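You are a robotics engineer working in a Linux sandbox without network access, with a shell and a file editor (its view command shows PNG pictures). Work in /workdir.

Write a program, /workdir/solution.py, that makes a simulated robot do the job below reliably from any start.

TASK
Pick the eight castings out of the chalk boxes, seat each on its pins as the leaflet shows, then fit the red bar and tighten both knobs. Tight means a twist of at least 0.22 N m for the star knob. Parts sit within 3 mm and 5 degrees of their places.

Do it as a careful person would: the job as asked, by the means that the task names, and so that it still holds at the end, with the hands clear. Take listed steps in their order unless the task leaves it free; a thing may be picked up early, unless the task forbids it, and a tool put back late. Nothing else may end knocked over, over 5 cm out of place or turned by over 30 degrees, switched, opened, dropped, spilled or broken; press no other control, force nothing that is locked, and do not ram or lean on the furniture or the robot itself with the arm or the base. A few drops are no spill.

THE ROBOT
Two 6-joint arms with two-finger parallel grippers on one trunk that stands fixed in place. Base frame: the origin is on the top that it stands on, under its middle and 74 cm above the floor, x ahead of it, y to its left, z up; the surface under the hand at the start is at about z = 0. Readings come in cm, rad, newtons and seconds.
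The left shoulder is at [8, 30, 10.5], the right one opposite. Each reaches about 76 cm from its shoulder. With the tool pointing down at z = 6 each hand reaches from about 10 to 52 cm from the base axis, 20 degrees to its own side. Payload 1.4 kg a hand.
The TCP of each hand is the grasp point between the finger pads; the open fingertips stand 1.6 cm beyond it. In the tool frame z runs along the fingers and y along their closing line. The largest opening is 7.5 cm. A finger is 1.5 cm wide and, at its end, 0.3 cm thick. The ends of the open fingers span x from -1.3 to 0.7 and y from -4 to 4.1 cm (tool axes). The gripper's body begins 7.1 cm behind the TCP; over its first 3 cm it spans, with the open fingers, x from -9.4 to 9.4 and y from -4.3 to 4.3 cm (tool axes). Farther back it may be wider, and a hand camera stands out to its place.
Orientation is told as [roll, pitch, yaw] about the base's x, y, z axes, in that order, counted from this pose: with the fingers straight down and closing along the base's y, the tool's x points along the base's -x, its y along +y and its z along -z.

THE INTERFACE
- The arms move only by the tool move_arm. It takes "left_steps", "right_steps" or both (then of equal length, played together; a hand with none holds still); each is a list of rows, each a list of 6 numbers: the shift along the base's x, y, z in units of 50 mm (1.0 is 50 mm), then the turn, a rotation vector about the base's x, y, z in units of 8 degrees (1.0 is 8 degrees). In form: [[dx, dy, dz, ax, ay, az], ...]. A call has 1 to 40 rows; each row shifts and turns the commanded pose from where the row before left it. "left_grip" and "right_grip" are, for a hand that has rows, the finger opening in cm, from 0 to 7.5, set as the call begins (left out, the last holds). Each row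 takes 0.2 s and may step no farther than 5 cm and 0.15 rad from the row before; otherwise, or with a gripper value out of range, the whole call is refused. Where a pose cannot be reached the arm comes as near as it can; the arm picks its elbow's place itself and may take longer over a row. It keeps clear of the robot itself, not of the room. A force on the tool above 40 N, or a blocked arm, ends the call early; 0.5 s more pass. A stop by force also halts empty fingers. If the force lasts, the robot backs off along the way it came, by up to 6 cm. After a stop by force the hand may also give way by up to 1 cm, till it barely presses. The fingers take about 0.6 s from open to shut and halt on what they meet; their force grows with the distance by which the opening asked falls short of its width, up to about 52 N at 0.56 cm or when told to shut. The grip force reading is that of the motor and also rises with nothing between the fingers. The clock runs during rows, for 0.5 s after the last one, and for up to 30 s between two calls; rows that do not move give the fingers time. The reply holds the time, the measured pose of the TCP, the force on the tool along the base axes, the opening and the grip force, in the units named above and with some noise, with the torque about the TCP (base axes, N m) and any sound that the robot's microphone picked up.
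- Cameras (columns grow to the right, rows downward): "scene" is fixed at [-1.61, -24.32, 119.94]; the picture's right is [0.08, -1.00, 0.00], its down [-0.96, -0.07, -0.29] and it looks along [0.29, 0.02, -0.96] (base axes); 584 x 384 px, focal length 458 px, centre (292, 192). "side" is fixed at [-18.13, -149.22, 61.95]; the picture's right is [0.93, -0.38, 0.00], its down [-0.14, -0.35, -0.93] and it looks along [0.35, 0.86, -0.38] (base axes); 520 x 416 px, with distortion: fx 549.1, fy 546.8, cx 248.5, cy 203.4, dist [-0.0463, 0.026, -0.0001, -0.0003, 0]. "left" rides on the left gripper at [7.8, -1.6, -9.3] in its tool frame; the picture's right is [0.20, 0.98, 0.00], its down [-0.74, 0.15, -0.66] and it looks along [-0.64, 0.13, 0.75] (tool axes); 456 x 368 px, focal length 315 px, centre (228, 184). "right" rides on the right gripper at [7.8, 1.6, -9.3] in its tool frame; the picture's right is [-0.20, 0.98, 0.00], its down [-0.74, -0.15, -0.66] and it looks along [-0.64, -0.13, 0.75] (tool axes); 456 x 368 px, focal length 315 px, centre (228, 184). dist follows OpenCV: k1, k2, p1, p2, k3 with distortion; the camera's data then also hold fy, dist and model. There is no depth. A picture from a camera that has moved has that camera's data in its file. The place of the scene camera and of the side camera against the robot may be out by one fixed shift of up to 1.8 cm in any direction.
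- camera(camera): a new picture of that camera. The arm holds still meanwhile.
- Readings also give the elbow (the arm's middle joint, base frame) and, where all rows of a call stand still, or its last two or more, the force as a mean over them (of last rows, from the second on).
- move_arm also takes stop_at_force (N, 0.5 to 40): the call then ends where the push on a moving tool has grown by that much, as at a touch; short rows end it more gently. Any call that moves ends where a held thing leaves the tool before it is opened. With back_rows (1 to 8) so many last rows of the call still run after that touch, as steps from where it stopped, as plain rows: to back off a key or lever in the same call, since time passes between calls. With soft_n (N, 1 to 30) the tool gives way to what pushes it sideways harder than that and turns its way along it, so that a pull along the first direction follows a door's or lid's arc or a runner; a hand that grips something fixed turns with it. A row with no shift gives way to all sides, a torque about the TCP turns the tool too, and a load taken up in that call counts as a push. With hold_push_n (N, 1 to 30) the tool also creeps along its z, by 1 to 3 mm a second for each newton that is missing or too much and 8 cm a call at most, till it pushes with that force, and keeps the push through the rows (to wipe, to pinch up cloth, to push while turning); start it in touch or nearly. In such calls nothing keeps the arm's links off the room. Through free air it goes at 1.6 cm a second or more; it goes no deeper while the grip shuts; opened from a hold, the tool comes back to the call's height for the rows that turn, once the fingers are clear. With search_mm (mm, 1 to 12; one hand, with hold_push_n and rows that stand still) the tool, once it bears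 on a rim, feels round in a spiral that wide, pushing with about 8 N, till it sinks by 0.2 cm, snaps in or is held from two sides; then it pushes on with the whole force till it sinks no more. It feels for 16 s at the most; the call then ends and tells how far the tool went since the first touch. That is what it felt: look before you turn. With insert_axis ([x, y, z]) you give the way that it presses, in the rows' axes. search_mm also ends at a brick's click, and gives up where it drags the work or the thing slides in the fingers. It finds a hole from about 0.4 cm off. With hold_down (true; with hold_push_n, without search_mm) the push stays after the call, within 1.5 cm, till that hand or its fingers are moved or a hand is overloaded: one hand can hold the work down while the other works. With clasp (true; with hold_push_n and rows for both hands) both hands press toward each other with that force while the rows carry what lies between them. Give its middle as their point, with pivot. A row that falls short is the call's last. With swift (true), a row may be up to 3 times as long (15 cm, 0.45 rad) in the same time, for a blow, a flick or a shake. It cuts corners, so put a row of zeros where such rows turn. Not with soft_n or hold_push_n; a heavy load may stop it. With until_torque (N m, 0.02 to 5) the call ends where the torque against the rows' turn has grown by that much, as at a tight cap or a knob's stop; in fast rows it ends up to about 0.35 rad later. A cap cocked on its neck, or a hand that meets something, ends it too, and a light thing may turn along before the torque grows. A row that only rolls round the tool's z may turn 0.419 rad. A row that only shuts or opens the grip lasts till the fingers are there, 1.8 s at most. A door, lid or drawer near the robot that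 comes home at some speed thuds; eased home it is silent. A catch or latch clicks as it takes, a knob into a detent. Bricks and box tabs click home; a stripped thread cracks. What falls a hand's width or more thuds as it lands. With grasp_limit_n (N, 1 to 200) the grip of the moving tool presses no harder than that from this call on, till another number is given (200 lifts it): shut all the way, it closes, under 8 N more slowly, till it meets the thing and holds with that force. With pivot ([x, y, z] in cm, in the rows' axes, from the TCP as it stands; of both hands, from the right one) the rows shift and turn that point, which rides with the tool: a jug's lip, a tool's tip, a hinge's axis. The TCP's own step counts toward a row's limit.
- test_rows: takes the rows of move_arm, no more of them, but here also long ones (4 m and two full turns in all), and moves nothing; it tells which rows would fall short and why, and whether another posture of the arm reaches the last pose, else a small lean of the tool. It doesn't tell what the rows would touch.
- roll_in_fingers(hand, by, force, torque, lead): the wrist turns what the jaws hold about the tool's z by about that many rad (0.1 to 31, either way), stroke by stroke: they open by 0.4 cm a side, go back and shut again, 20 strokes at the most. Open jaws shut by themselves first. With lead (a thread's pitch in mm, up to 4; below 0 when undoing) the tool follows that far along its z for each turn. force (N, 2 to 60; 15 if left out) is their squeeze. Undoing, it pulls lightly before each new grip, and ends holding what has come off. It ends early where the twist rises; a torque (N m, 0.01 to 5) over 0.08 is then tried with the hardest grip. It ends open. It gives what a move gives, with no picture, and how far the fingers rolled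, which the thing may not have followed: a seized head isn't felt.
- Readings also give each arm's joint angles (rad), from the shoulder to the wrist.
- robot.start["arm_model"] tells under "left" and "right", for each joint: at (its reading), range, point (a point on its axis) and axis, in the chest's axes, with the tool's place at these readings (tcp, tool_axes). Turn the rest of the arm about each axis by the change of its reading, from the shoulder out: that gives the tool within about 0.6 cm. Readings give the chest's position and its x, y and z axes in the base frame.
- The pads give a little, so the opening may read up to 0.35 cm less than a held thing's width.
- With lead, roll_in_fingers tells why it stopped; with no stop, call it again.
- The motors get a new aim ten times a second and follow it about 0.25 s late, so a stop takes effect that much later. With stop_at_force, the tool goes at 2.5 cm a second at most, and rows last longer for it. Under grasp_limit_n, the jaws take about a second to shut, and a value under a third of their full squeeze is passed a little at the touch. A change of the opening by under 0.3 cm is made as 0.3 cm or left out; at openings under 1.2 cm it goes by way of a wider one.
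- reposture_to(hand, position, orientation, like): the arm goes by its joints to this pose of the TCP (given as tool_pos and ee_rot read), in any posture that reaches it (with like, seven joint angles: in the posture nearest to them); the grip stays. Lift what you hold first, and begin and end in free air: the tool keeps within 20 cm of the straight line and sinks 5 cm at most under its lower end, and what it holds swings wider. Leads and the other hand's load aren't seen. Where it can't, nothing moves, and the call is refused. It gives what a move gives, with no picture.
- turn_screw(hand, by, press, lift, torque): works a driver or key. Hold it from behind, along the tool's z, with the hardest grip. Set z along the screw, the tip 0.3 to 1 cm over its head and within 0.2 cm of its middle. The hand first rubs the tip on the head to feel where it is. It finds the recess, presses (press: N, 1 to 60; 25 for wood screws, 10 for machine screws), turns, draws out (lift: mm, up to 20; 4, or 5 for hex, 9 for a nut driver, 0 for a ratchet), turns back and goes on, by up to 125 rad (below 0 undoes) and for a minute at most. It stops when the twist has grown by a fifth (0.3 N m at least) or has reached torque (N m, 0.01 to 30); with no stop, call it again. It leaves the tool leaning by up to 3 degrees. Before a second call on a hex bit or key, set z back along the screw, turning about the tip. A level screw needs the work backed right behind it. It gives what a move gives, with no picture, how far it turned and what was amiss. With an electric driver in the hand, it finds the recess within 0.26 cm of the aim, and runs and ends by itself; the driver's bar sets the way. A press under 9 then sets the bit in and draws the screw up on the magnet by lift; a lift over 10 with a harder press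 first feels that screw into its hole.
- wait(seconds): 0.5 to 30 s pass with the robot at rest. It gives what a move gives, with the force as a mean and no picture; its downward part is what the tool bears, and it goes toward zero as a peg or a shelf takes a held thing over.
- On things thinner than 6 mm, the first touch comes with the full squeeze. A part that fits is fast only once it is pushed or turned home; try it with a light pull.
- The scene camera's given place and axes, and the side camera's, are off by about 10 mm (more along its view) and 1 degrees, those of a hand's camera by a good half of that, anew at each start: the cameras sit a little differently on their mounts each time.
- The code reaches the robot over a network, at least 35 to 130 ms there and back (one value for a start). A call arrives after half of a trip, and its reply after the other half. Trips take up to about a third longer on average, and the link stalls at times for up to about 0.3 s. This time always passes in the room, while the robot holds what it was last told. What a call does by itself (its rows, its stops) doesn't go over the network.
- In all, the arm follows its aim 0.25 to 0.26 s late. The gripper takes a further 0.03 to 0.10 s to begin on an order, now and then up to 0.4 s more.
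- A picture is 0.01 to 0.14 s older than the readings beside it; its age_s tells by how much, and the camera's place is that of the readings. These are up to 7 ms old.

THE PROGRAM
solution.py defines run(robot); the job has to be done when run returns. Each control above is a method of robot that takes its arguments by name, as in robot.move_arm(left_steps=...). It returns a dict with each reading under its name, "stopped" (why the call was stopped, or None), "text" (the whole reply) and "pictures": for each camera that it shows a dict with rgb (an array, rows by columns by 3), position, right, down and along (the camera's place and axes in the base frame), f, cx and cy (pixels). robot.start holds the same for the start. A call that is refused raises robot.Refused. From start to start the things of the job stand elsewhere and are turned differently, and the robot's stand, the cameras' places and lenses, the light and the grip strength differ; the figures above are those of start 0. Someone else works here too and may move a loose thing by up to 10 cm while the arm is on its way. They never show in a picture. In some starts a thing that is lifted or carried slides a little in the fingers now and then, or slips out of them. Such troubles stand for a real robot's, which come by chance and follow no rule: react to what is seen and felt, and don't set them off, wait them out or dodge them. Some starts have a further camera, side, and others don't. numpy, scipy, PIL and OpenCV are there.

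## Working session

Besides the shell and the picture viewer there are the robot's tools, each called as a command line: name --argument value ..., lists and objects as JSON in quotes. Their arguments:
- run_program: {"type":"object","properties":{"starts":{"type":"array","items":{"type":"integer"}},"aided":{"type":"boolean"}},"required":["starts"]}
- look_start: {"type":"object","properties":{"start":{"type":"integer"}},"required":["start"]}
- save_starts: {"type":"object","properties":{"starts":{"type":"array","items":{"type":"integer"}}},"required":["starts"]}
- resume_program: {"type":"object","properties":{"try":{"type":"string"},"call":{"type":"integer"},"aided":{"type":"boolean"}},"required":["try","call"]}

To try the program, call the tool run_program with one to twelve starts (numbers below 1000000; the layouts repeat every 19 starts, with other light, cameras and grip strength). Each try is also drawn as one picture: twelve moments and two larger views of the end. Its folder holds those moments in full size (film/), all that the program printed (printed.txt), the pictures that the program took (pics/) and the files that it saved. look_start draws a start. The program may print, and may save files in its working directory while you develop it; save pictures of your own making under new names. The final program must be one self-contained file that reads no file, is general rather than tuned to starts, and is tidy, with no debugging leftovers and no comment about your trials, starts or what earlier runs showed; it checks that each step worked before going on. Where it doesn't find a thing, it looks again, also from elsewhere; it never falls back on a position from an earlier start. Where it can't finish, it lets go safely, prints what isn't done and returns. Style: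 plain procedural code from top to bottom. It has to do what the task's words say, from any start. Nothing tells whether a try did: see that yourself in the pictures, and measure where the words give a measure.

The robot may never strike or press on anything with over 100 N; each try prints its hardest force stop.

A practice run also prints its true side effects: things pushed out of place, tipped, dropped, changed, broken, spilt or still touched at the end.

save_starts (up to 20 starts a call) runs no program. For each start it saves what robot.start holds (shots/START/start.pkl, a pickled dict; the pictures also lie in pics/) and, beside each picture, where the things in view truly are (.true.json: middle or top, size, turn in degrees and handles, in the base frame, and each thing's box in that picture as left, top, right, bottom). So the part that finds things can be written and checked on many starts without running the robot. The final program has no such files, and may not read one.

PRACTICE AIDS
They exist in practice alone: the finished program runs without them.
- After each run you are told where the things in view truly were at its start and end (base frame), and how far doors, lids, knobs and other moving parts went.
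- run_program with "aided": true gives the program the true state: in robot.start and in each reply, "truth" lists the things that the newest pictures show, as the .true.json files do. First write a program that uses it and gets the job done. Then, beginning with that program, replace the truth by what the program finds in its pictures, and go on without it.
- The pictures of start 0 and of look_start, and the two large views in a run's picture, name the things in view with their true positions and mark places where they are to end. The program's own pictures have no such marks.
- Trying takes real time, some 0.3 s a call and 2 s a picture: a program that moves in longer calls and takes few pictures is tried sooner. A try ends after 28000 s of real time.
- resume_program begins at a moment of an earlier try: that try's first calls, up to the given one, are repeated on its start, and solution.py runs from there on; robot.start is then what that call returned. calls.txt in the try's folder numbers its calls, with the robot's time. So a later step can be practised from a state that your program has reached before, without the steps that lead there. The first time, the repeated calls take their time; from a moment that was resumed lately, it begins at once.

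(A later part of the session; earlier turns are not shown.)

```bash
cd /workdir && cat src/50_arm.py src/60_see.py
```

```text
# ---------------------------------------------------------------- the arms

def read_pose(reply, side):
    T = shift(*reply[side + "_tool_pos"])
    T[:3, :3] = Rotation.from_euler("xyz", reply[side + "_ee_rot"]).as_matrix()
    return T @ DOWN


def new_arm(start, side):
    tool = read_pose(start, side)
    mount = inv(tool) @ prepared(start["pictures"][side])["given"]
    return dict(side=side, q=inverse(side, tool), command=inverse(side, tool), bias=np.zeros(6), trail=TRAIL.copy(),
                gap=start[side + "_finger_gap"], given_mount=mount, mount=mount, in_step=True, thing=None, held=None)


def joint_errors(errors, q):
    """How far the joints truly lie from their readings: offsets, and sag as the arm stretches."""
    forearm = np.sin(q[..., 1] + q[..., 2])
    total = errors[:6] + np.zeros_like(q)
    total[..., 1] += errors[6] * (np.sin(q[..., 1]) + forearm - 1.3)
    total[..., 2] += errors[7] * (forearm - 0.9)
    return total


def pose_at(belief, side, q):
    errors = belief[ARM_AT[side]]
    return forward(side, q + joint_errors(errors, q)) @ turn(*errors[8:])


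def tool_of(job, arm):
    return pose_at(job["belief"], arm["side"], arm["q"])


def joints_for(job, side, T):
    """The joint readings at which the tool truly has this pose."""
    errors = job["belief"][ARM_AT[side]]
    q = inverse(side, T @ turn(*-errors[8:]))
    return q - joint_errors(errors, q - errors[:6])


def body_gap(side, q):
    """How far the hand and the forearm stay from the robot's own body at a stack of joint readings."""
    tool = forward(side, q)
    out = np.stack([np.cos(q[..., 0]), np.sin(q[..., 0])], -1)
    wrist = (tool @ [-TCP_OUT, 0, -HAND, 1])[..., :2] - BASE[side]
    nearest = BASE[side] + out * np.clip(-out @ BASE[side], 0, norm(wrist, axis=-1))[..., None]
    balls, gaps = apply_each(tool, GUARDS[:, :3]), []
    for x, y, *half, rounding in BODY:
        beyond = abs(balls - [x, y, 0]) - half
        gaps.append(norm(np.maximum(beyond, 0), axis=-1) + np.minimum(beyond.max(-1), 0) - rounding - GUARDS[:, 3])
    return np.minimum(np.min(gaps, (0, -1)), norm(nearest, axis=-1) - POST_ROOM)


def leeway(job, side, poses):
    """How far the joints stay from their limits at these poses, in rad; nearness to the body counts alike."""
    q, (low, high) = joints_for(job, side, poses), JOINT_RANGE[side]
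    bend = q[..., 2] + job["belief"][ARM_AT[side]][2] - low[2]
    room = np.minimum((np.minimum(q - low, high - q) - TRAIL).min(-1), bend)
    near = (room > -0.1) & (poses[..., 0, 3] < 26)
    room[near] = np.minimum(room[near], 0.05 * (body_gap(side, q[near]) - 0.5))
    return room


def thing_of(job, arm):
    return tool_of(job, arm) @ arm["held"]


def send(job, arm, rows, **options):
    """One call of move_arm. False if it ended early, which leaves the arm's command about where the arm is.

    A thing that has slipped out of the fingers is taken to lie below them.
    """
    reply = job["robot"].move_arm(**{arm["side"] + "_steps": rows}, **options)
    for side, each in job["arms"].items():
        each["q"] = inverse(side, read_pose(reply, side))
        each["gap"], each["twist"] = reply[side + "_finger_gap"], reply[side + "_torque"][2]
    if arm["thing"] and arm["gap"] < 0.5:
        job["places"][arm["thing"]["name"]], arm["thing"] = levelled(thing_of(job, arm), 0.0), None
    if reply["stopped"] or "out of reach" in reply["text"]:
        arm["command"], arm["in_step"] = arm["q"].copy(), False
        return False
    return True


def get_in_step(job, arm):
    """Gives the arm its command outright, as rows only add to a command that an early end left unknown."""
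    pose = forward(arm["side"], arm["command"]) @ DOWN
    try:
        job["robot"].reposture_to(hand=arm["side"], position=pose[:3, 3].tolist(),
                                  orientation=Rotation.from_matrix(pose[:3, :3]).as_euler("xyz").tolist())
    except job["robot"].Refused:
        return
    arm["in_step"] = send(job, arm, [[0.0] * 6])


def rows_for(arm, commands):
    """The rows of move_arm that lead through these joint commands."""
    rows = []
    for q in np.clip(commands, *JOINT_RANGE[arm["side"]]):
        before, after = forward(arm["side"], arm["command"]), forward(arm["side"], q)
        row = np.r_[(after - before)[:3, 3] / 5, untwist(after @ inv(before))[:3] / (8 * DEG)]
        parts = int(max(norm(row[:3]), norm(row[3:])) / 0.98) + 1
        rows += [(row / parts).tolist()] * parts
        arm["command"] = q
    return rows


def sag(arm, path):
    """How far the joints give under the held thing's weight, along a path of joint readings."""
    if not arm["thing"]:
        return 0.0
    heights = forward(arm["side"], path[:, None] + 1e-3 * np.eye(7, 6))[..., 2, :] @ arm["held"][:, 3]
    return arm["thing"]["weight"] * GIVE * (heights[:, :6] - heights[:, 6:]) / 1e-3


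def drive(job, arm, path, rest=2, touching=False, **options):
    """Follows a path of joint readings, each joint led by as much as it trails. False if it was stopped."""
    path = np.vstack([arm["q"], path])
    ways, way, last = np.zeros_like(path), np.zeros(6), path[0]
    for k, q in enumerate(path):
        moves = abs(q - last) * LEVER > 0.04
        ways[k] = way = np.where(moves, np.sign(q - last), way)
        last = np.where(moves, q, last)
    ways = np.where(ways == 0, ways[(ways != 0).argmax(0), np.arange(6)], ways)
    lead = ways * arm["trail"]
    lead[:, 1] *= 0.3 + 0.6 * (np.sin(path[:, 1]) + np.sin(path[:, 1] + path[:, 2]))
    commands = np.where(ways == 0, arm["command"], path + arm["bias"] + lead + sag(arm, path))
    if "until_torque" in options:
        # The stop goes by the axis of the first row's turn, so that row only rolls.
        commands = np.vstack([arm["command"] + [0, 0, 0, 0, 0, 0.01 * ways[0, 5]], commands])
    rows = rows_for(arm, commands) + [[0.0] * 6] * rest
    if not all(send(job, arm, rows[k:k + 40], **options) for k in range(0, len(rows), 40)):
        return False
    if not touching:
        miss = np.clip(path[-1] - arm["q"], -TRAIL, TRAIL) * abs(way) * (0.5 if len(path) < 8 else 0.2)
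        arm["bias"] = np.clip(0.9 * arm["bias"] + miss, -1.3 * TRAIL, 1.3 * TRAIL)
        arm["trail"] = np.clip(arm["trail"] + 0.3 * miss * way, 0.6 * TRAIL, 1.5 * TRAIL)
    return True


def slide(job, arm, goal, pace=1.0, **options):
    """Moves the tool along a straight line, by about pace cm a row."""
    start = tool_of(job, arm)
    way = untwist(inv(start) @ goal)
    count = int(max(norm(way[3:]), 25 * norm(way[:3])) / pace) + 1
    poses = np.array([start @ twist(way * k / count) for k in range(1, count + 1)])
    return drive(job, arm, joints_for(job, arm["side"], poses), **options)


def miss_of(job, arm, goal, points):
    """How far the worst of these points of the tool lies from where the goal puts it."""
    return norm(apply(tool_of(job, arm), points) - apply(goal, points), axis=1).max()


def settle(job, arm, goal, points, tolerance, tries=4):
    for _ in range(tries):
        if miss_of(job, arm, goal, points) < tolerance or not slide(job, arm, goal):
            break


def set_fingers(job, arm, opening):
    send(job, arm, [[0.0] * 6], **{arm["side"] + "_grip": float(opening)})


def open_hand(job, arm):
    if arm["gap"] < OPEN - 0.5:
        set_fingers(job, arm, OPEN)


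def joint_path(start, goal, lift, pace):
    """Joint readings from start to goal, drawn toward the tucked posture on the way by this share."""
    t = np.linspace(0, 1, 101)[:, None]
    swing = np.clip((t - 0.2 * lift) / (1 - 0.4 * lift), 0, 1)
    path = start + swing * (goal - start)
    path[:, 1:5] += lift * np.clip(np.minimum(t, 1 - t) / 0.25, 0, 1) * (TUCKED - path)[:, 1:5]
    length = np.r_[0, np.cumsum(norm(np.diff(path, axis=0) * np.maximum(LEVER, 37), axis=1) + 1e-6)]
    count = int(length[-1] / pace) + 3
    share = np.arange(1, count + 1) / count
    ease = min(0.5, 2.5 / count)
    share = np.cumsum(np.minimum(np.minimum(share, 1 - share + 0.5 / count) / ease, 1))
    return np.stack([np.interp(share / share[-1] * length[-1], length, joint) for joint in path.T], 1)


def swing_to(job, arm, q):
    """Goes through free air to these joint readings, no higher than it has to."""
    best, points = None, hand_points(arm["gap"])
    if arm["thing"]:
        points = np.r_[points, apply(arm["held"], arm["thing"]["relief"][::41])]
    for lift in (0, 0.1, 0.2, 0.35, 0.5, 0.75, 1.0):
        path = np.vstack([arm["q"], joint_path(arm["q"], q, lift, 1.5)])
        poses = pose_at(job["belief"], arm["side"], path)
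        room = clearance(job["wide map"], poses, points)
        room = np.minimum(room, body_gap(arm["side"], path) - 1.0)
        steps = np.arange(len(room))
        wanted = np.minimum(1.2, np.minimum(room[0] + 0.1 * steps, room[-1] + 0.1 * steps[::-1]) - 0.3)
        if best is None or (room - wanted).min() > best[0]:
            best = ((room - wanted).min(), lift)
        if best[0] >= 0:
            break
    arrived = drive(job, arm, joint_path(arm["q"], q, best[1], 3.5 if arm["thing"] else 5.0))
    if arrived and not arm["in_step"]:
        get_in_step(job, arm)
    return arrived


def park(job, arm, posture):
    q = posture * [np.sign(BASE[arm["side"]][1]), 1, 1, 1, 1, 1]
    if abs(arm["q"] - q)[:4].max() > 0.15:
        swing_to(job, arm, np.r_[q[:5], np.clip(arm["q"][5], -1, 1)])


def travel(job, arm, goal):
    """Takes the tool to a pose in free air, once the other arm is out of its way."""
    for other in job["arms"].values():
        if other is not arm and other["q"][0] * np.sign(BASE[other["side"]][1]) < ASIDE[0] - 0.2:
            park(job, other, ASIDE)
    return swing_to(job, arm, joints_for(job, arm["side"], goal))


# ---------------------------------------------------------------- room to move

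def hand_points(gap):
    """Points on the fingers, the gripper's body and its camera, in tool axes."""
    fingers = [(x, way * (gap / 2 + y), z) for way in (-1, 1)
               for level in np.linspace(FINGER_SECTIONS[:-1], FINGER_SECTIONS[1:], 4).reshape(-1, 5)
               for z, back, front, inner, outer in [level]
               for x in np.linspace(back, front, 4) for y in (inner, outer)]
    body = grid_of((5.0, 2.5), (4.3, 4.3), (7.0, 3.5)) + [-TCP_OUT, 0, -14.1]
    camera = grid_of((1.6, 1.6), (3.2, 1.6), (1.5, 3.0)) + [7.8, 0, -9.3]
    return np.r_[fingers, body, camera]


def map_cells(xy):
    return np.clip(np.rint((xy - MAP[0]) / MAP_CELL).astype(int), 0, np.array(MAP[1]) - 1)


def clearance(heights, poses, points):
    """For each pose, the least height of these points of the tool over what stands below them."""
    world = apply_each(poses, points)
    cells = map_cells(world[..., :2])
    return (world[..., 2] - heights[cells[..., 0], cells[..., 1]]).min(1)


def raise_map(heights, points):
    cells = map_cells(points[:, :2])
    np.maximum.at(heights, (cells[:, 0], cells[:, 1]), points[:, 2])


def disc(x, y, radius, z):
    xy = grid_of(*[(radius, MAP_CELL / 2)] * 2)
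    return at_height(xy[norm(xy, axis=1) <= radius] + [x, y], z)


def leaflet_face(ends, beyond):
    """Points on the sloping front of the leaflet's stand, given the ends of its foot, and this far beyond its sides."""
    start, end = ends
    xy = grid_of((5.0, MAP_CELL / 2), (norm(end - start) / 2 + beyond, MAP_CELL / 2)) + [5, 0]
    stand = flat(*(start + end) / 2, np.arctan2(start[0] - end[0], end[1] - start[1]))
    return apply(stand, at_height(xy, 1.5 + xy[:, 0] * LEAFLET_SLOPE))


def draw_maps(job, without=None, standing=None):
    """Height maps of all that stands on the table, grown by a small margin and by a wide one."""
    heights = np.zeros(MAP[1], np.float32)
    for x, y, radius, z in FIXTURES:
        raise_map(heights, disc(x, y, radius, z))
    heights[map_cells(np.array([WALL_X, 0]))[0]:] = 100
    if job["jig seen"]:
        raise_map(heights, apply(jig_of(job["belief"]), job["jig relief"]))
    for name, T in job["places"].items():
        if name != without:
            raise_map(heights, apply(T, job["models"][name]["relief"]))
    if standing is not None:
        hand = apply(tool_of(job, standing), grid_of((10.0, 0.5), (5.0, 0.5), (10.0, 2.0)) - [0, 0, 10])
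        raise_map(heights, at_height(hand[:, :2], 100.0))
    for key, cells, beyond in (("close map", 3, -1.0), ("wide map", 13, 1.0)):
        if job["leaflet"] is not None:
            raise_map(heights, leaflet_face(job["leaflet"], beyond))
        job[key] = cv2.dilate(heights, cv2.getStructuringElement(cv2.MORPH_ELLIPSE, (cells, cells)))

# ---------------------------------------------------------------- looking and learning

def jig_of(belief):
    return flat(*belief[JIG_AT])


def loose_of(belief):
    return flat(*belief[LOOSE_AT])


def aim_camera(job, pic):
    """Gives a hand camera's picture the pose that the belief puts it at."""
    arm = job["arms"][pic["side"]]
    pic["tool"] = pose_at(job["belief"], arm["side"], pic["q"])
    pic["pose"] = pic["tool"] @ arm["mount"]
    return pic


def look(job, arm):
    side = arm["side"]
    pic = prepared(job["robot"].camera(camera=side)["pictures"][side])
    arm["q"] = inverse(side, pic["given"] @ inv(arm["given_mount"]))
    pic = aim_camera(job, dict(pic, side=side, q=arm["q"], gap=arm["gap"]))
    pic["hidden"] = finger_mask(pic, pic["tool"], arm["gap"])
    return pic


def learn(job, pic, place, fit):
    """Updates the belief from one sighting of a thing whose pose is place(belief).

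    Returns the thing's pose as the arm should take it from where it is now.
    """
    side, mount = pic["side"], job["arms"][pic["side"]]["mount"]
    seen = inv(pic["pose"]) @ fit["pose"]

    def miss(belief):
        return untwist(inv(pose_at(belief, side, pic["q"]) @ mount @ seen) @ place(belief))

    blur = 4 * fit["covariance"]
    noise = blur + np.diag(VIEW_NOISE ** 2)
    belief, doubt = job["belief"], job["doubt"]
    for _ in range(2):
        r, jacobian = linearised(miss, belief)
        r = r + jacobian @ (job["belief"] - belief)
        scatter = jacobian @ doubt @ jacobian.T + noise
        surprise = max(1.0, r @ inv(scatter) @ r / 20)
        gain = doubt @ jacobian.T @ inv(scatter + (surprise ** 2 - 1) * noise)
        belief = job["belief"] - gain @ r
    job["belief"], job["doubt"] = belief, doubt - gain @ jacobian @ doubt
    return aim_camera(job, pic)["pose"] @ seen @ twist(blur @ inv(noise) @ miss(belief))


def see_jig(job, pic):
    """The jig's pose as this picture shows it, or as believed where too little of it shows."""
    jig = jig_of(job["belief"])
    fit = fit_jig(pic, job["outlines"], jig, np.array([0.02] * 3 + [0.6] * 3), 0.8)
    if fit["count"] >= 150 and fit["match"] >= 0.45:
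        jig = learn(job, pic, jig_of, fit)
    return jig


def hide(pic, T, points):
    """Leaves what a thing with these outermost points covers out of later fits."""
    corners = np.clip(project(pic, T, points), -2000, 2000).astype(np.int32)
    cv2.fillConvexPoly(pic["hidden"], cv2.convexHull(corners), 1.0)


def view_poses(target, yaws, leans, distances):
    """Tool poses whose camera has the target in the free part of its picture, with their costs."""
    options = [(yaw, lean, distance) for yaw in yaws for lean in leans for distance in distances]
    poses = [shift(*target) @ turn(z=yaw) @ turn(y=-lean) @ DOWN @ shift(*-(CAMERA_AT + distance * VIEW_RAY))
             for yaw, lean, distance in options]
    return np.array(poses), np.array([distance + 20 * abs(lean) for _, lean, distance in options])


def view_from(job, side, target, yaw, distances, yaw_cost):
    """The best free pose from which this hand sees the target, turned about as wished: (cost, pose)."""
    yaws = yaw + np.arange(-12, 12) * 15 * DEG
    poses, costs = view_poses(target, yaws, np.arange(-10, 31, 10) * DEG, distances)
    costs = costs + yaw_cost * np.repeat(abs(yaws - yaw), len(poses) // len(yaws))
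    free = (leeway(job, side, poses) > 0.02) & (clearance(job["wide map"], poses, hand_points(OPEN)) > 2.0)
    costs = np.where(free & (poses[:, 2, 3] > 6.0), costs, np.inf)
    return costs.min(), poses[costs.argmin()]


def fit_mount(arm, pics):
    """Finds where the camera sits on the hand, from the open fingers in its pictures."""
    fits = []
    for pic in pics:
        pic, edges = dict(pic, pose=arm["given_mount"], hidden=0 * pic["hidden"]), finger_edges(pic["gap"])
        rough = best_shift(pic, "shade", edges, np.eye(4), grid_of(*[(1.6, 0.16)] * 3), 2.5)[0]
        fits.append(fit_edges(pic, "shade", edges, np.eye(4), np.array([0.01] * 3 + [0.6] * 3), rough))
    fits = sorted(fits, key=lambda fit: -fit["match"])[:(len(fits) + 1) // 2]
    arm["mount"] = inv(twist(np.median([untwist(fit["pose"]) for fit in fits], 0))) @ arm["given_mount"]


def calibrate(job, arm, views):
    """Looks at the jig from several sides, to learn where it is and how the arm errs."""
    side, pics = arm["side"], []
    jig = jig_of(job["belief"])
    toward = np.arctan2(jig[1, 3] - BASE[side][1], jig[0, 3] - BASE[side][0])
    open_hand(job, arm)
    for x, y, yaw in ((0, 0, 0), (-4, 8, -70), (4, -8, 70), (4, 8, 0), (-4, -8, 0))[:views]:
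        cost, pose = view_from(job, side, apply(jig, (x, y, 0)), toward + yaw * DEG, (26, 30, 36), 20.0)
        if np.isfinite(cost) and travel(job, arm, pose):
            pics.append(look(job, arm))
    if not pics:
        return False
    fit_mount(arm, pics)
    for pic in pics:
        pic["hidden"] = finger_mask(aim_camera(job, pic), pic["tool"], pic["gap"])
    wide = np.array([0.06] * 3 + [3.0, 3.0, 1.5])
    trials = [(fit_jig(pic, job["outlines"], jig @ shift(z=z) @ turn(z=half), wide, 7.0), half, pic)
              for pic in pics for half in (0.0, np.pi) for z in (-1.0, 1.0)]
    fit, half, first = max(trials, key=lambda trial: trial[0]["count"] * trial[0]["match"])
    if fit["count"] < 200 or fit["match"] < 0.45:
        return False
    job["belief"][JIG_AT][2] += half
    learn(job, first, jig_of, fit)
    for pic in pics:
        fit = fit_jig(aim_camera(job, pic), job["outlines"], jig_of(job["belief"]), wide / 2, 3.0)
        if pic is not first and fit["count"] >= 200 and fit["match"] >= 0.45:
            learn(job, pic, jig_of, fit)
    return True


def scene_picture(job):
    """A picture of the scene camera, with the robot masked out."""
    pic = prepared(job["robot"].camera(camera="scene")["pictures"]["scene"])
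    pic["pose"] = job["scene fix"] @ pic["given"]
    limbs = [((0, 0, 0), (0, 0, 4), 6.0)]
    for side, arm in job["arms"].items():
        foot, tool = np.array([*BASE[side], 0.0]), tool_of(job, arm)
        elbow = apply(shift(*foot) @ turn(z=arm["q"][0]) @ shift(SHOULDER_OUT, 0, SHOULDER_Z) @ turn(y=arm["q"][1]),
                      (0, 0, UPPER_ARM))
        wrist, body = apply(tool, [(-TCP_OUT, 0, -HAND - WRIST), (0, 0, -7)])
        limbs += [(foot, foot + [0, 0, SHOULDER_Z], 6.5), (foot + [0, 0, SHOULDER_Z], elbow, 5.5),
                  (elbow, wrist, 7.0), (wrist, body, 9.5)]
    for start, end, radius in limbs:
        points = np.linspace(start, end, 30)
        for pixel, depth in zip(project(pic, np.eye(4), points), apply(inv(pic["pose"]), points)[:, 2]):
            cv2.circle(pic["hidden"], tuple(np.clip(pixel, -5000, 5000).astype(int).tolist()),
                       int(radius * pic["f"] / max(depth, 20)), 1.0, -1)
    return pic


def note_bare_table(job, pic):
    """Notes which cells of the map show nothing but the table, or chalk on it."""
    view, visible = top_view(pic, "shade", MAP[0], np.multiply(MAP[1], MAP_CELL), MAP_CELL, 0.5)
    even = cv2.morphologyEx(view, cv2.MORPH_OPEN, np.ones((5, 5), np.uint8))
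    level = np.clip((even - np.median(even[visible])) * 100 + 128, 0, 255).astype(np.uint8)
    odd = abs(level.astype(int) - cv2.medianBlur(level, 61)) > 16
    odd |= top_view(pic, "red", MAP[0], np.multiply(MAP[1], MAP_CELL), MAP_CELL, 0.5)[0] > 0.3
    job["bare"][visible] = cv2.dilate(odd.astype(np.uint8), np.ones((9, 9), np.uint8))[visible] == 0
```

```bash
cd /workdir && cat src/65_things.py src/70_plan.py src/75_fallen.py
```

```text
# ---------------------------------------------------------------- keeping track of the loose things

def match_near(pic, model, T, search, swing, spread):
    """Fits a model near the pose T: within search cm along its own level, and within the angle swing."""
    step = max(0.12, search / 12)
    shifts = grid_of((search, step), (search, step), (0.7 * (search > 1), 0.7))
    angle = step / norm(model["hull"][:, :2], axis=1).max()
    poses = [T @ turn(z=k * angle) for k in range(-int(swing / angle), int(swing / angle) + 1, 2)] + [T]
    tried = [best_shift(pic, model["channel"], edges_of(model, pic, pose)[::2], pose, shifts) for pose in poses]
    pose = max(tried, key=lambda entry: entry[1])[0]
    for reaches in ((6, 4), (2.5, 1.5)):
        prior = T @ levelled(inv(T) @ pose, 0.0)
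        fit = fit_edges(pic, model["channel"], edges_of(model, pic, pose), prior, spread, pose, reaches)
        pose = fit["pose"]
    return fit


def convincing(fit):
    return fit["match"] > 0.75 and fit["seen"] > 0.3


def overlap(job, name, T, other, U):
    """Whether two things at these poses would stand on the same ground."""
    if norm(T[:2, 3] - U[:2, 3]) > 24:
        return False
    a, b = (apply(pose, job["models"][n]["relief"][::19])[:, :2] for n, pose in ((name, T), (other, U)))
    near = cdist(a, b) < 0.3
    return max(near.any(0).mean(), near.any(1).mean()) > 0.12


def claim(job, name, T):
    """Notes where a thing lies; whatever else was thought to lie there doesn't."""
    for other, place in list(job["places"].items()):
        if other != name and other not in job["done"] and overlap(job, name, T, other, place):
            forget(job, other)
    job["places"][name] = T
    job["sure"].add(name)


def forget(job, name):
    job["places"].pop(name, None)
    job["sure"].discard(name)


def note_sighting(job, pic, name, fit):
    """Takes a fit of a thing that lies flat on the table as its place, and learns from it."""
    job["belief"][LOOSE_AT] = *fit["pose"][:2, 3], yaw_of(fit["pose"])
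    job["doubt"][LOOSE_AT, :] = job["doubt"][:, LOOSE_AT] = 0
    job["doubt"][LOOSE_AT, LOOSE_AT] = np.diag(DOUBT[LOOSE_AT] ** 2)
    claim(job, name, levelled(learn(job, pic, loose_of, fit)))


def loose_names(job, kind):
    return [name for name, model in job["models"].items() if model["kind"] == kind and name not in job["done"]]


def beside_jig(job, T):
    """Whether this place is on the table, off the jig and within the arms' range."""
    xy = apply(inv(jig_of(job["belief"])), T[:3, 3])[:2]
    return (abs(xy) > PLATE_HALF).any() and min(norm(T[:2, 3] - BASE[side]) for side in SIDES) < 72


def recognise(job, pic, name, middle, half):
    """Looks for a thing around this point in a hand's picture. Other castings are noted too."""
    model, corner, size, cell = job["models"][name], middle[:2] - half, (2 * half, 2 * half), half / 100
    if model["kind"] == "casting":
        spots = spot_castings(pic, [job["models"][n] for n in loose_names(job, "casting")], corner, size, cell)
        distinct = []
        for score, other, T in spots:
            if score > 0.25 and not any(n == other and norm(U - T) < 1 for n, U in distinct):
                distinct.append((other, T))
        fits = [(other, match_near(pic, job["models"][other], T, 0.25, 0, ON_TABLE)) for other, T in distinct[:16]]
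        fits = [(other, fit) for other, fit in fits if fit["good"].reshape(-1, 2 * RING_POINTS).mean(1).min() > 0.5]
    elif model["kind"] == "knob":
        spots = spot_knobs(pic, corner, size, cell)
        fits = [(name, match_near(pic, model, T, 0.8, 30 * DEG, ON_TABLE)) for _, T in spots]
    else:
        T = spot_rectangle(pic, "red", BAR_HALF, 1.0)[1]
        fits = [(name, match_near(pic, model, T, 3.0, 4 * DEG, ON_TABLE))]
    taken = {}
    for other, fit in sorted(fits, key=lambda entry: -entry[1]["match"]):
        T = fit["pose"]
        if (convincing(fit) and fit["seen"] > 0.55 and other not in taken and beside_jig(job, T) and abs(T[2, 3]) < 1.0
                and not any(overlap(job, other, T, n, U["pose"]) for n, U in taken.items())):
            taken[other] = fit
            claim(job, other, levelled(T, 0.0))
    if name in taken:
        note_sighting(job, pic, name, taken[name])
    return name in taken


def survey(job, pic):
    """Gives rough places to the things that no hand camera has confirmed, from a scene picture."""
    note_bare_table(job, pic)
    wanted = [name for name in job["models"] if name not in job["sure"]]
    spots = spot_castings(pic, [job["models"][name] for name in wanted if name in NESTS], *TABLE, 0.2)
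    if "red bar" in wanted:
        score, T = spot_rectangle(pic, "red", BAR_HALF, 1.0)
        spots.append((score, "red bar", T))
    for score, T in spot_knobs(pic, *TABLE, 0.2):
        left = T[1, 3] > job["belief"][JIG_AT][1]
        spots += [(min(score, 0.7) - 0.02 * (left != (name == "left knob")), name, T)
                  for name in wanted if job["models"][name]["kind"] == "knob"]
    for name in wanted:
        forget(job, name)
    for score, name, T in sorted(spots, key=lambda entry: -entry[0]):
        if (score > 0.45 and name not in job["places"] and beside_jig(job, T)
                and not any(overlap(job, name, T, other, U) for other, U in job["places"].items())
                and not any(other == name and norm(T[:2, 3] - U[:2, 3]) < 3 for other, U in job["dead ends"])):
            job["places"][name] = T
    draw_maps(job)


def view_place(job, name, target, wide, wish=None):
    """Looks at a point of the table with the hand that sees it best, and tells if the thing is there."""
    draw_maps(job)
    options = []
    for side in SIDES:
        wished = wish is not None and wish[0] == side
        yaw = wish[1] if wished else np.arctan2(target[1] - BASE[side][1], target[0] - BASE[side][0])
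        cost, pose = view_from(job, side, target, yaw, (30, 33, 36, 40) if wide else (20, 23, 26, 30, 36), 3.0)
        options.append((cost - 6 * wished, side, pose))
    cost, side, pose = min(options, key=lambda option: option[0])
    if not np.isfinite(cost):
        return False
    arm = job["arms"][side]
    open_hand(job, arm)
    return travel(job, arm, pose) and recognise(job, look(job, arm), name, target, 17 if wide else 12)


def find(job, name):
    """Gets a close look at a thing: where it was last seen, then by the scene camera, then all over the table."""
    job["dead ends"] = []
    for attempt in range(4):
        if name not in job["places"]:
            for arm in job["arms"].values():
                park(job, arm, (AWAY, ASIDE)[attempt == 2])
            survey(job, scene_picture(job))
        if name in job["places"]:
            place, wish = job["places"][name], None
            plan = plan_move(job, name, ferry=False)
            if plan and name != "red bar":
                wish = plan["side"], yaw_of(place @ job["models"][name]["grips"][plan["grip"]] @ DOWN)
            for wide in (name == "red bar", True):
                if name in job["places"] and view_place(job, name, place[:3, 3] + [0, 0, 1.5], wide, wish):
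                    return True
                wish = None
            job["dead ends"].append((name, place))
            forget(job, name)
    for x, y in sorted(grid_of((27, 18), (72, 18)) + [29, 0], key=lambda xy: xy[1]):
        if beside_jig(job, shift(x, y)) and view_place(job, name, np.array([x, y, 1.5]), True):
            return True
    return False

# ---------------------------------------------------------------- planning

def backed(poses, rise):
    """Tool poses drawn back along the fingers till they are this much higher."""
    result = np.array(poses)
    result[..., :3, 3] += poses[..., :3, 2] * rise / np.minimum(poses[..., 2:3, 2], -0.6)
    return result


def reach_costs(job, side, poses, above):
    """Rules out the poses beyond the arm's limits, and makes those near them dear."""
    room = np.minimum(leeway(job, side, poses), leeway(job, side, above))
    stretch = norm(poses[..., :2, 3] - BASE[side], axis=-1)
    costs = np.interp(room, [-0.035, 0, 0.04, 0.15], [10, 2.5, 0.7, 0]) + (stretch / 50) ** 2
    return np.where(room > -0.035, costs, np.inf)


def room_costs(job, poses, gaps):
    """Rules out the poses at which the hand, opened this wide, would touch something; a close pass is dear."""
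    costs, gaps = np.zeros(len(poses)), np.ceil(4 * gaps) / 4
    for gap in np.unique(gaps):
        points, which = hand_points(gap), gaps == gap
        on_body = points[:, 2] <= -4.5
        close = clearance(job["close map"], poses[which], points[~on_body])
        close = np.minimum(close, clearance(job["close map"], poses[which], points[on_body]) - 0.7)
        wide = clearance(job["wide map"], poses[which], points[on_body])
        costs[which] = np.where(close > 0.1, np.interp(wide, [-20, 0, 0.5, 2], [20, 8, 1.5, 0]), np.inf)
    return costs


def table_costs(job, side, model, place):
    """For each grip, the cost of taking the thing from this place on the table or leaving it there."""
    poses = place @ model["grips"]
    return reach_costs(job, side, poses, backed(poses, 4.0)) + room_costs(job, poses, model["widths"] + 2.0)


def nest_costs(job, side, model):
    """For each grip, the least cost of fitting the thing, and by how much it is then turned in its nest."""
    turns = np.arange(model["turns"]) * 2 * np.pi / model["turns"]
    costs = []
    for angle in turns:
        poses = jig_of(job["belief"]) @ model["nest"] @ turn(z=angle) @ model["grips"]
        cost = reach_costs(job, side, poses, shift(z=model["entry"] + 1.5) @ poses)
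        cost += room_costs(job, poses, model["widths"] + 0.9)
        if model["kind"] == "knob":
            cost += np.where((model["leans"] == 0) & ~model["rough"], abs(joints_for(job, side, poses)[:, 5]), np.inf)
        costs.append(2 * cost + model["costs"] + model["setbacks"][side] + 8 * model["rough"])
    return np.min(costs, 0), turns[np.argmin(costs, 0)]


def free_spots(job, model):
    """Places on the table where the thing could lie with room all round it."""
    spots = np.array([flat(x + 28, y, yaw * DEG) for x, y, yaw in grid_of((18, 3), (54, 3), (165, 30))])
    outline = cv2.convexHull(model["relief"][:, :2].astype(np.float32))[::2, 0]
    points = at_height(np.r_[outline + 1.0 * outline / norm(outline, axis=1, keepdims=True),
                             model["relief"][::251, :2]], 0.0)
    return spots[clearance(job["wide map"] + ~job["bare"], spots, points) > -0.1]


def plan_move(job, name, ferry=True):
    """The hand, grip and goal for a thing: its nest, or else a spot from which a new grip gets it there."""
    model, place = job["models"][name], levelled(job["places"][name], 0.0)
    draw_maps(job, name)
    take = np.array([table_costs(job, side, model, place) + model["setbacks"][side] for side in SIDES])
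    fit, turns = np.swapaxes([nest_costs(job, side, model) for side in SIDES], 0, 1)
    best = np.unravel_index((take + fit).argmin(), take.shape)
    cost, plan = (take + fit)[best], dict(side=SIDES[best[0]], grip=best[1], spot=None, turn=turns[best])
    if ferry and cost > fit.min() + 4.0 and np.isfinite(take).any():
        detour, other = plan_ferry(job, model, place, take + model["costs"], fit)
        cost, plan = (detour, other) if detour + 1.0 < cost else (cost, plan)
    return plan if np.isfinite(cost) else None


def plan_ferry(job, model, place, take, fit):
    """The best spot on the table to move a thing to, given the costs of taking it and of fitting it."""
    note_bare_table(job, scene_picture(job))
    spots = free_spots(job, model)
    way = 0.02 * norm(spots[:, :2, 3] - place[:2, 3], axis=1)

    def by_reach(side, costs):
        cheapest = np.argsort(costs)[:16]
        poses = spots[:, None] @ model["grips"][cheapest]
        return np.minimum((reach_costs(job, side, poses, poses) + costs[cheapest]).min(1), SECOND_MOVE)

    guess = way + sum(np.minimum(*map(by_reach, SIDES, leg)) for leg in (take, fit))
    best, hits = (np.inf, None), 0
    for k in np.argsort(guess)[:1200:3]:
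        there = np.array([table_costs(job, side, model, spots[k]) for side in SIDES])
        onward = min((there + fit).min(), SECOND_MOVE - np.isfinite(there).mean())
        index, grip = np.unravel_index((take + there).argmin(), there.shape)
        total = (take + there)[index, grip] + way[k] + onward
        if total < best[0]:
            best = (total, dict(side=SIDES[index], grip=grip, spot=spots[k], turn=0.0))
        hits += total < SECOND_MOVE - 1
        if hits >= 25:
            break
    return best


def note_setback(job, name, plan):
    """Makes a grip that didn't work, and those like it, dearer from now on."""
    model = job["models"][name]
    apart = norm(model["grips"] - model["grips"][plan["grip"]], axis=(1, 2))
    model["setbacks"][plan["side"]] += 1.5 * np.exp(-(apart / 0.4) ** 2)

# ---------------------------------------------------------------- things that have fallen

def look_round(job, target):
    """Pictures of a place from several sides, by the hand that sees it best."""
    draw_maps(job)
    plans = []
    for side in SIDES:
        toward = np.arctan2(target[1] - BASE[side][1], target[0] - BASE[side][0])
        views = [view_from(job, side, target, toward + yaw * DEG, (24, 27, 30, 34, 38), 20.0)
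                 for yaw in (-90, -30, 30, 90)]
        plans.append((sum(min(cost, 100) for cost, _ in views), side, views))
    _, side, views = min(plans, key=lambda plan: plan[0])
    arm = job["arms"][side]
    open_hand(job, arm)
    return [look(job, arm) for cost, pose in views if np.isfinite(cost) and travel(job, arm, pose)]
```

```bash
cd /workdir && cat src/80_handle.py src/85_knob.py src/90_run.py
```

```text
# ---------------------------------------------------------------- taking, carrying and setting down

def pick(job, arm, name, grip):
    """Takes a thing that has just been seen on the table, aiming by sight on the way down."""
    model = job["models"][name]
    on_thing, width = model["grips"][grip], model["widths"][grip]
    tips = np.array([(0, way * width / 2, TIP) for way in (-1, 1)])
    over = model["hull"][:, 2].max() + 0.5 - apply(on_thing, tips)[:, 2].min()
    draw_maps(job)
    if model["kind"] == "knob":
        set_fingers(job, arm, width + 2.0)
    else:
        open_hand(job, arm)
    if not travel(job, arm, backed(job["places"][name] @ on_thing, over + 2.0)):
        return False
    for rise, search, tolerance in ((over, 1.5, 0.25), (0.0, 0.6, 0.18)):
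        pic = look(job, arm)
        fit = match_near(pic, model, job["places"][name], search, 6 * DEG, ON_TABLE)
        if not convincing(fit):
            slide(job, arm, backed(pic["tool"], 2.0), 2.0)
            return False
        note_sighting(job, pic, name, fit)
        if not rise and arm["gap"] > width + 2.3:
            set_fingers(job, arm, min(OPEN, width + 2.0))
        goal = backed(job["places"][name] @ on_thing, rise)
        slide(job, arm, goal, 0.8)
        settle(job, arm, goal, tips, tolerance, 2)
    if miss_of(job, arm, goal, tips) > 0.7:
        slide(job, arm, backed(tool_of(job, arm), over + 1.0), 0.8)
        return False
    return take(job, arm, name, on_thing, width, 4.0)


def take(job, arm, name, on_thing, width, rise):
    """Shuts the fingers on a thing and lifts it. The arm notes its pose in the tool's frame."""
    tool = tool_of(job, arm)
    set_fingers(job, arm, 0.0)
    if abs(arm["gap"] - width) > 0.8:
        let_go(job, arm, width + 2.0)
        return False
    held = inv(tool) @ job["places"][name]
    arm["thing"], arm["held"] = job["models"][name], shift(y=inv(on_thing)[1, 3] - held[1, 3]) @ held
    forget(job, name)
    draw_maps(job)
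    slide(job, arm, shift(z=rise) @ tool if norm(held[2, :2]) > 0.75 else backed(tool, rise), 1.0)
    return arm["thing"] is not None


def let_go(job, arm, opening):
    """Opens the fingers and draws them straight back. A thing that they held is taken to stay where it is."""
    tool = tool_of(job, arm)
    if arm["thing"]:
        job["places"][arm["thing"]["name"]], arm["thing"] = thing_of(job, arm), None
    set_fingers(job, arm, min(OPEN, opening))
    slide(job, arm, backed(tool, 4.2), 0.8)


def check_hold(job, arm, pic):
    """Notes how the thing sits in the fingers, as this picture shows it. False if it isn't seen there."""
    model, held = arm["thing"], arm["held"]
    fit = match_near(pic, model, pic["tool"] @ held, 0.5, 8 * DEG, IN_HAND)
    if fit["match"] < 0.8:
        tilts = (9, 3) if model["kind"] == "bar" else (30, 6)
        slid = [pic["tool"] @ shift(z=z) @ turn(y=tilt * DEG) @ held for z, tilt in grid_of((0.6, 0.6), tilts)]
        shifts = at_height(grid_of((1.5, 0.15), (1.5, 0.15)), 0.0)
        tried = [best_shift(pic, model["channel"], edges_of(model, pic, pose)[::2], pose, shifts) for pose in slid]
        other = match_near(pic, model, max(tried, key=lambda entry: entry[1])[0], 0.25, 4 * DEG, IN_HAND)
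        fit = other if other["match"] > max(fit["match"] + 0.1, 0.75) else fit
    if fit["match"] < 0.6:
        return False
    seen = inv(pic["tool"]) @ fit["pose"]
    arm["held"] = seen @ shift((inv(seen) @ held)[0, 3]) if model["kind"] == "bar" else seen
    return True


def touch_down(job, arm, pose):
    """Lowers the held thing till, turned as in this pose, it meets the table."""
    for rise in (1.4, 0.0):
        if arm["thing"]:
            slide(job, arm, backed(shift(z=0.1) @ pose @ inv(arm["held"]), rise), 0.5, touching=not rise)


def set_down(job, arm, spot):
    """Lays the held thing flat on the table."""
    spot = levelled(spot, 0.0)
    if any(arm["thing"] and travel(job, arm, backed(spot @ inv(arm["held"]), 3.5)) for _ in range(3)):
        check_hold(job, arm, look(job, arm))
        touch_down(job, arm, spot)
    let_go(job, arm, arm["gap"] + 2.0)


# ---------------------------------------------------------------- fitting things to the jig

def see_nest(job, arm, pic):
    """The jig's pose in the picture of a hand that holds a thing. By a stud, the fitted bar shows it best."""
    jig = see_jig(job, pic)
    if arm["thing"]["kind"] == "knob":
        bar, pic = job["models"]["red bar"], dict(pic, hidden=pic["hidden"].copy())
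        hide(pic, pic["tool"] @ arm["held"], grid_of((2.2, 4.4), (2.2, 4.4), (1.5, 3.0)) + [0, 0, 1.5])
        fit = match_near(pic, bar, jig @ bar["nest"], 0.4, 0, np.array([0.01, 0.01, 0.01, 0.3, 0.3, 0.15]))
        if fit["match"] > 0.7 and fit["good"].sum() > 30:
            jig = learn(job, aim_camera(job, pic), lambda belief: jig_of(belief) @ bar["nest"], fit) @ inv(bar["nest"])
    return jig


def line_up(job, arm, target, tries):
    """Brings the held thing to this pose on the jig, by sight. Returns where that is for the arm, or None."""
    for attempt in range(tries + 1):
        pic = look(job, arm)
        if not arm["thing"] or not check_hold(job, arm, pic):
            return None
        marks, tolerance = arm["thing"]["marks"], 0.17 if arm["thing"]["kind"] == "casting" else 0.13
        goal = see_nest(job, arm, pic) @ target
        misses = apply(thing_of(job, arm), marks) - apply(goal, marks)
        aside = norm(misses[:, :2], axis=1).max()
        if attempt == tries or (aside < tolerance and abs(misses[:, 2]).max() < 0.3):
            return goal if aside < 0.6 else None
        if slide(job, arm, goal @ inv(arm["held"]), 0.6):
            settle(job, arm, goal @ inv(arm["held"]), apply(arm["held"], marks), tolerance, 2)


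def view_bar_end(job, arm):
    """Brings the free hand to where it looks across the held bar's nearer end. Returns that hand, or None."""
    helper, jig = job["arms"][SIDES[arm["side"] == "left"]], jig_of(job["belief"])
    target = apply(jig, (0, np.sign(BASE[helper["side"]][1]) * BAR_HALF[0], STUD_TOP))
    draw_maps(job, standing=arm)
    cost, pose = view_from(job, helper["side"], target, yaw_of(jig), (22, 26, 30, 36, 42), 25.0)
    open_hand(job, helper)
    arrived = np.isfinite(cost) and swing_to(job, helper, joints_for(job, helper["side"], pose))
    draw_maps(job)
    return helper if arrived else None


def check_bar_end(job, arm, helper):
    """Notes how the bar sits lengthwise in the fingers, which only the other hand's camera can see."""
    pic = look(job, arm)
    check_hold(job, arm, pic)
    expected = inv(see_jig(job, pic)) @ thing_of(job, arm)
    pic = look(job, helper)
    jig = see_jig(job, pic)
    rows, columns = np.indices(pic["hidden"].shape)
    along = on_plane(pic, inv(jig) @ pic["pose"], np.dstack([columns, rows]), expected[2, 3])[0][..., 1]
    pic["hidden"] = np.maximum(pic["hidden"], along * np.sign(BASE[helper["side"]][1]) < 7).astype(np.float32)
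    fit = match_near(pic, arm["thing"], jig @ expected, 1.5, 0, np.array([0.02, 0.01, 0.02, 0.6, 0.3, 0.15]))
    if fit["match"] > 0.6:
        arm["held"] = arm["held"] @ shift((inv(jig @ expected) @ fit["pose"])[0, 3])


def lower(job, arm, above, depth):
    """Lowers the held thing from this pose in stages, feeling round where it comes to rest. True if it went down."""
    spiral = [shift(*0.45 * np.sin(a / 4) * np.array([np.cos(a), np.sin(a)])) for a in np.linspace(0, 4 * np.pi, 33)]
    for share in (0.4, 0.7, 1.0):
        goal = shift(z=-share * depth) @ above @ inv(arm["held"])
        slide(job, arm, goal, 0.35, touching=True)
        if arm["thing"] and tool_of(job, arm)[2, 3] > goal[2, 3] + 0.5:
            drive(job, arm, joints_for(job, arm["side"], spiral @ goal), touching=True)
        if not arm["thing"] or tool_of(job, arm)[2, 3] > goal[2, 3] + 0.5:
            return False
    return True


def seat(job, arm, turned):
    """Gets the held thing onto its pins or studs; a knob till its thread has taken. The hand keeps its hold."""
    model, helper = arm["thing"], None
    nest, hover = model["nest"] @ turn(z=turned), model["entry"] + HOVER
    if not travel(job, arm, jig_of(job["belief"]) @ shift(z=hover + 1.0 + model["weight"]) @ nest @ inv(arm["held"])):
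        return False
    if model["kind"] == "bar" and line_up(job, arm, shift(z=hover + 0.3) @ nest, 2) is not None:
        helper = view_bar_end(job, arm)
    for nudge in NUDGES:
        if helper and arm["thing"]:
            check_bar_end(job, arm, helper)
        above = line_up(job, arm, shift(*nudge, hover) @ nest, 4)
        if above is None:
            return False
        if start_thread(job, arm, above) if model["kind"] == "knob" else lower(job, arm, above, hover):
            return True
        if arm["thing"]:
            slide(job, arm, above @ inv(arm["held"]), 0.6)
    return False


def in_place(job, arm, name):
    """Whether a thing lies in its nest, as the hand's camera sees it from where it is or from farther off."""
    model = job["models"][name]
    for distance in (None, 22, 30):
        nest = jig_of(job["belief"]) @ model["nest"]
        if distance:
            draw_maps(job)
            cost, pose = view_from(job, arm["side"], nest[:3, 3], 0.0, distance + np.arange(0, 12, 3), 1.0)
            if not np.isfinite(cost) or not travel(job, arm, pose):
                continue
        open_hand(job, arm)
        pic = look(job, arm)
        nest = see_jig(job, pic) @ model["nest"]
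        fit = match_near(pic, model, nest, 0.25, np.pi / 6 * (model["kind"] == "knob"), ON_TABLE)
        misses = apply(inv(nest) @ fit["pose"], model["marks"]) - model["marks"]
        if convincing(fit) and (abs(misses) < IN_NEST[model["kind"]]).all():
            return True
    return False



# ---------------------------------------------------------------- turning the knobs

def screw_poses(job, arm, foot, angles, pitch=0.0):
    """The tool's poses when it is turned clockwise by these angles about a knob whose foot is at this point."""
    poses = shift(*foot) @ hinge(2, yaw_of(thing_of(job, arm)) - angles)
    poses[:, 2, 3] -= pitch * angles / (2 * np.pi)
    return poses @ inv(arm["held"])


def turning_room(job, arm, foot, way):
    """How far the hand can turn about the knob: clockwise for way 1, else the other way."""
    angles = np.arange(0, 200, 5) * DEG
    free = leeway(job, arm["side"], screw_poses(job, arm, foot, way * angles)) > 0.04
    return angles[np.argmin(np.r_[free[1:], False])]


def stroke(job, arm, foot, angle, pace, pitch=0.0, **options):
    """Turns the hand clockwise about the knob, by pace a row."""
    poses = screw_poses(job, arm, foot, np.linspace(0, angle, int(abs(angle) / pace) + 2)[1:], pitch)
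    return drive(job, arm, joints_for(job, arm["side"], poses), touching=True, **options)


def start_thread(job, arm, above):
    """Presses the held knob lightly on its stud and turns it. True if a light pull then doesn't lift it."""
    pressed = shift(z=-HOVER - LEAD_IN - 0.25) @ above
    slide(job, arm, pressed @ inv(arm["held"]), 0.3, touching=True)
    angle = turning_room(job, arm, pressed[:3, 3], 1)
    stroke(job, arm, pressed[:3, 3], angle, 5 * DEG)
    tool = tool_of(job, arm)
    slide(job, arm, shift(z=0.9) @ tool, 0.4, touching=True)
    if arm["thing"] and tool_of(job, arm)[2, 3] < tool[2, 3] + 0.4:
        slide(job, arm, tool, 0.4, touching=True)
        return True
    if arm["thing"] and slide(job, arm, shift(z=1.3) @ tool, 0.4):
        stroke(job, arm, thing_of(job, arm)[:3, 3], -angle, 7.5 * DEG)
    return False


def draw_tight(job, arm, foot):
    """Turns on in small steps. True once the knob resists with the twist asked for."""
    for pose in screw_poses(job, arm, foot, np.arange(1, 13) * 1.5 * DEG):
        if arm["twist"] > TIGHT:
            return True
        drive(job, arm, joints_for(job, arm["side"], pose[None]), touching=True)
    return False


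def tighten(job, arm):
    """Turns the started knob down stroke by stroke, slowly toward the end of its thread, till it is tight."""
    model, foot = arm["thing"], thing_of(job, arm)[:3, 3]
    job["places"][model["name"]], arm["thing"] = thing_of(job, arm), None
    arm["held"] = inv(model["grips"][(model["leans"] == 0) & ~model["rough"]][0])
    turns_left = (model["entry"] - LEAD_IN) / PITCH
    while turns_left > -3:
        set_fingers(job, arm, 5.8)
        stroke(job, arm, foot, -(turning_room(job, arm, foot, -1) // (60 * DEG)) * 60 * DEG, 7.5 * DEG)
        if not arm["in_step"]:
            get_in_step(job, arm)
        settle(job, arm, screw_poses(job, arm, foot, np.zeros(1))[0], np.zeros((1, 3)), 0.3, 1)
        set_fingers(job, arm, 0.0)
        angle, before = turning_room(job, arm, foot, 1), arm["q"][5]
        if not 3.0 < arm["gap"] < 4.1 or angle < 30 * DEG:
            return False
        whole = stroke(job, arm, foot, angle, (7.5 if turns_left > 1.5 else 3.0) * DEG, PITCH, until_torque=0.3)
        turns = (angle if whole else max(before - arm["q"][5], 0.3)) / (2 * np.pi)
        turns_left, foot = turns_left - turns, foot - [0, 0, PITCH * turns]
        if (arm["twist"] > 0.25 or not whole) and draw_tight(job, arm, foot):
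            return True
    return False


# ---------------------------------------------------------------- the job

def new_job(robot):
    models = [*map(casting_model, NESTS), bar_model(), knob_model("left knob", 1), knob_model("right knob", -1)]
    return {"robot": robot, "arms": {side: new_arm(robot.start, side) for side in SIDES},
            "models": {model["name"]: model for model in models},
            "outlines": jig_map(), "jig relief": jig_relief(), "belief": np.zeros(len(DOUBT)),
            "doubt": np.diag(DOUBT ** 2), "scene fix": np.eye(4), "jig seen": False, "leaflet": None,
            "places": {}, "sure": set(), "done": set(), "dead ends": [], "bare": np.zeros(MAP[1], bool)}


def get_bearings(job):
    """Parks the arms, finds the jig and the leaflet, calibrates both arms, and surveys the table."""
    draw_maps(job)
    for arm in job["arms"].values():
        drive(job, arm, joint_path(arm["q"], TUCKED + [arm["q"][0], 0, 0, 0, 0, 0], 0.0, 5.0), rest=0)
        park(job, arm, AWAY)
    pic = scene_picture(job)
    score, rough = spot_rectangle(pic, "blue", PLATE_HALF, PLATE_TOP)
    if score < 0.2:
        return False
    job["belief"][JIG_AT] = *rough[:2, 3], yaw_of(rough), PLATE_TOP
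    job["jig seen"], job["leaflet"] = True, spot_leaflet(pic, rough)
    draw_maps(job)
    for side in sorted(SIDES, key=lambda side: -norm(rough[:2, 3] - BASE[side])):
        if not calibrate(job, job["arms"][side], 5 if norm(rough[:2, 3] - BASE[side]) < 48 else 3):
            return False
    job["scene fix"] = shift(*(jig_of(job["belief"]) - rough)[:2, 3])
    pic["pose"] = job["scene fix"] @ pic["given"]
    job["leaflet"] = spot_leaflet(pic, jig_of(job["belief"]))
    survey(job, pic)
    return True


def install(job, name):
    """Gets one thing into its place on the jig, starting over from a new look after each mishap."""
    model = job["models"][name]
    for _ in range(12):
        plan = plan_move(job, name) if find(job, name) else None
        if plan is None:
            return
        arm, origin, on_stud, tight = job["arms"][plan["side"]], job["places"][name], False, False
        if not pick(job, arm, name, plan["grip"]):
            note_setback(job, name, plan)
        elif plan["spot"] is not None:
            set_down(job, arm, plan["spot"])
        elif seat(job, arm, plan["turn"]):
            on_stud = model["kind"] == "knob"
            tight = on_stud and tighten(job, arm)
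            let_go(job, arm, arm["gap"] + (1.1 if model["kind"] == "casting" else 2.2))
        elif arm["thing"]:
            note_setback(job, name, plan)
            set_down(job, arm, origin)
        if arm["gap"] < 0.5:
            let_go(job, arm, OPEN)
        nest = jig_of(job["belief"]) @ model["nest"]
        at_nest = norm((job["places"][name] - nest)[:2, 3]) < 1.5
        if at_nest and (tight or model["kind"] != "knob") and in_place(job, arm, name):
            claim(job, name, nest)
            job["done"].add(name)
        if name in job["done"] or on_stud:
            return


def load_jig(job):
    """The leaflet's steps in their order. A casting that fails is tried again after the others."""
    for step in (list(NESTS), ["red bar"], ["left knob", "right knob"]):
        for name in step + [name for name in step if name in NESTS]:
            if name not in job["done"]:
                install(job, name)
        if not job["done"].issuperset(step):
            return


def clear_away(job):
    """Lays down whatever a hand still holds, and parks the arms."""
    draw_maps(job)
    for arm in job["arms"].values():
        if arm["thing"]:
            spots = free_spots(job, arm["thing"])
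            spots = spots[leeway(job, arm["side"], spots @ inv(arm["held"])) > 0]
            here = thing_of(job, arm)
            set_down(job, arm, min(spots, key=lambda spot: norm(spot - here), default=here))
        park(job, arm, ASIDE)


def run(robot):
    job = new_job(robot)
    try:
        if get_bearings(job):
            load_jig(job)
    except (robot.Refused, cv2.error, ValueError) as error:
        print("Stopped:", error)
    clear_away(job)
    left = [name for name in job["models"] if name not in job["done"]]
    print("Not done: " + ", ".join(left) if left else "Done: castings seated, bar fitted, both knobs tight.")
```

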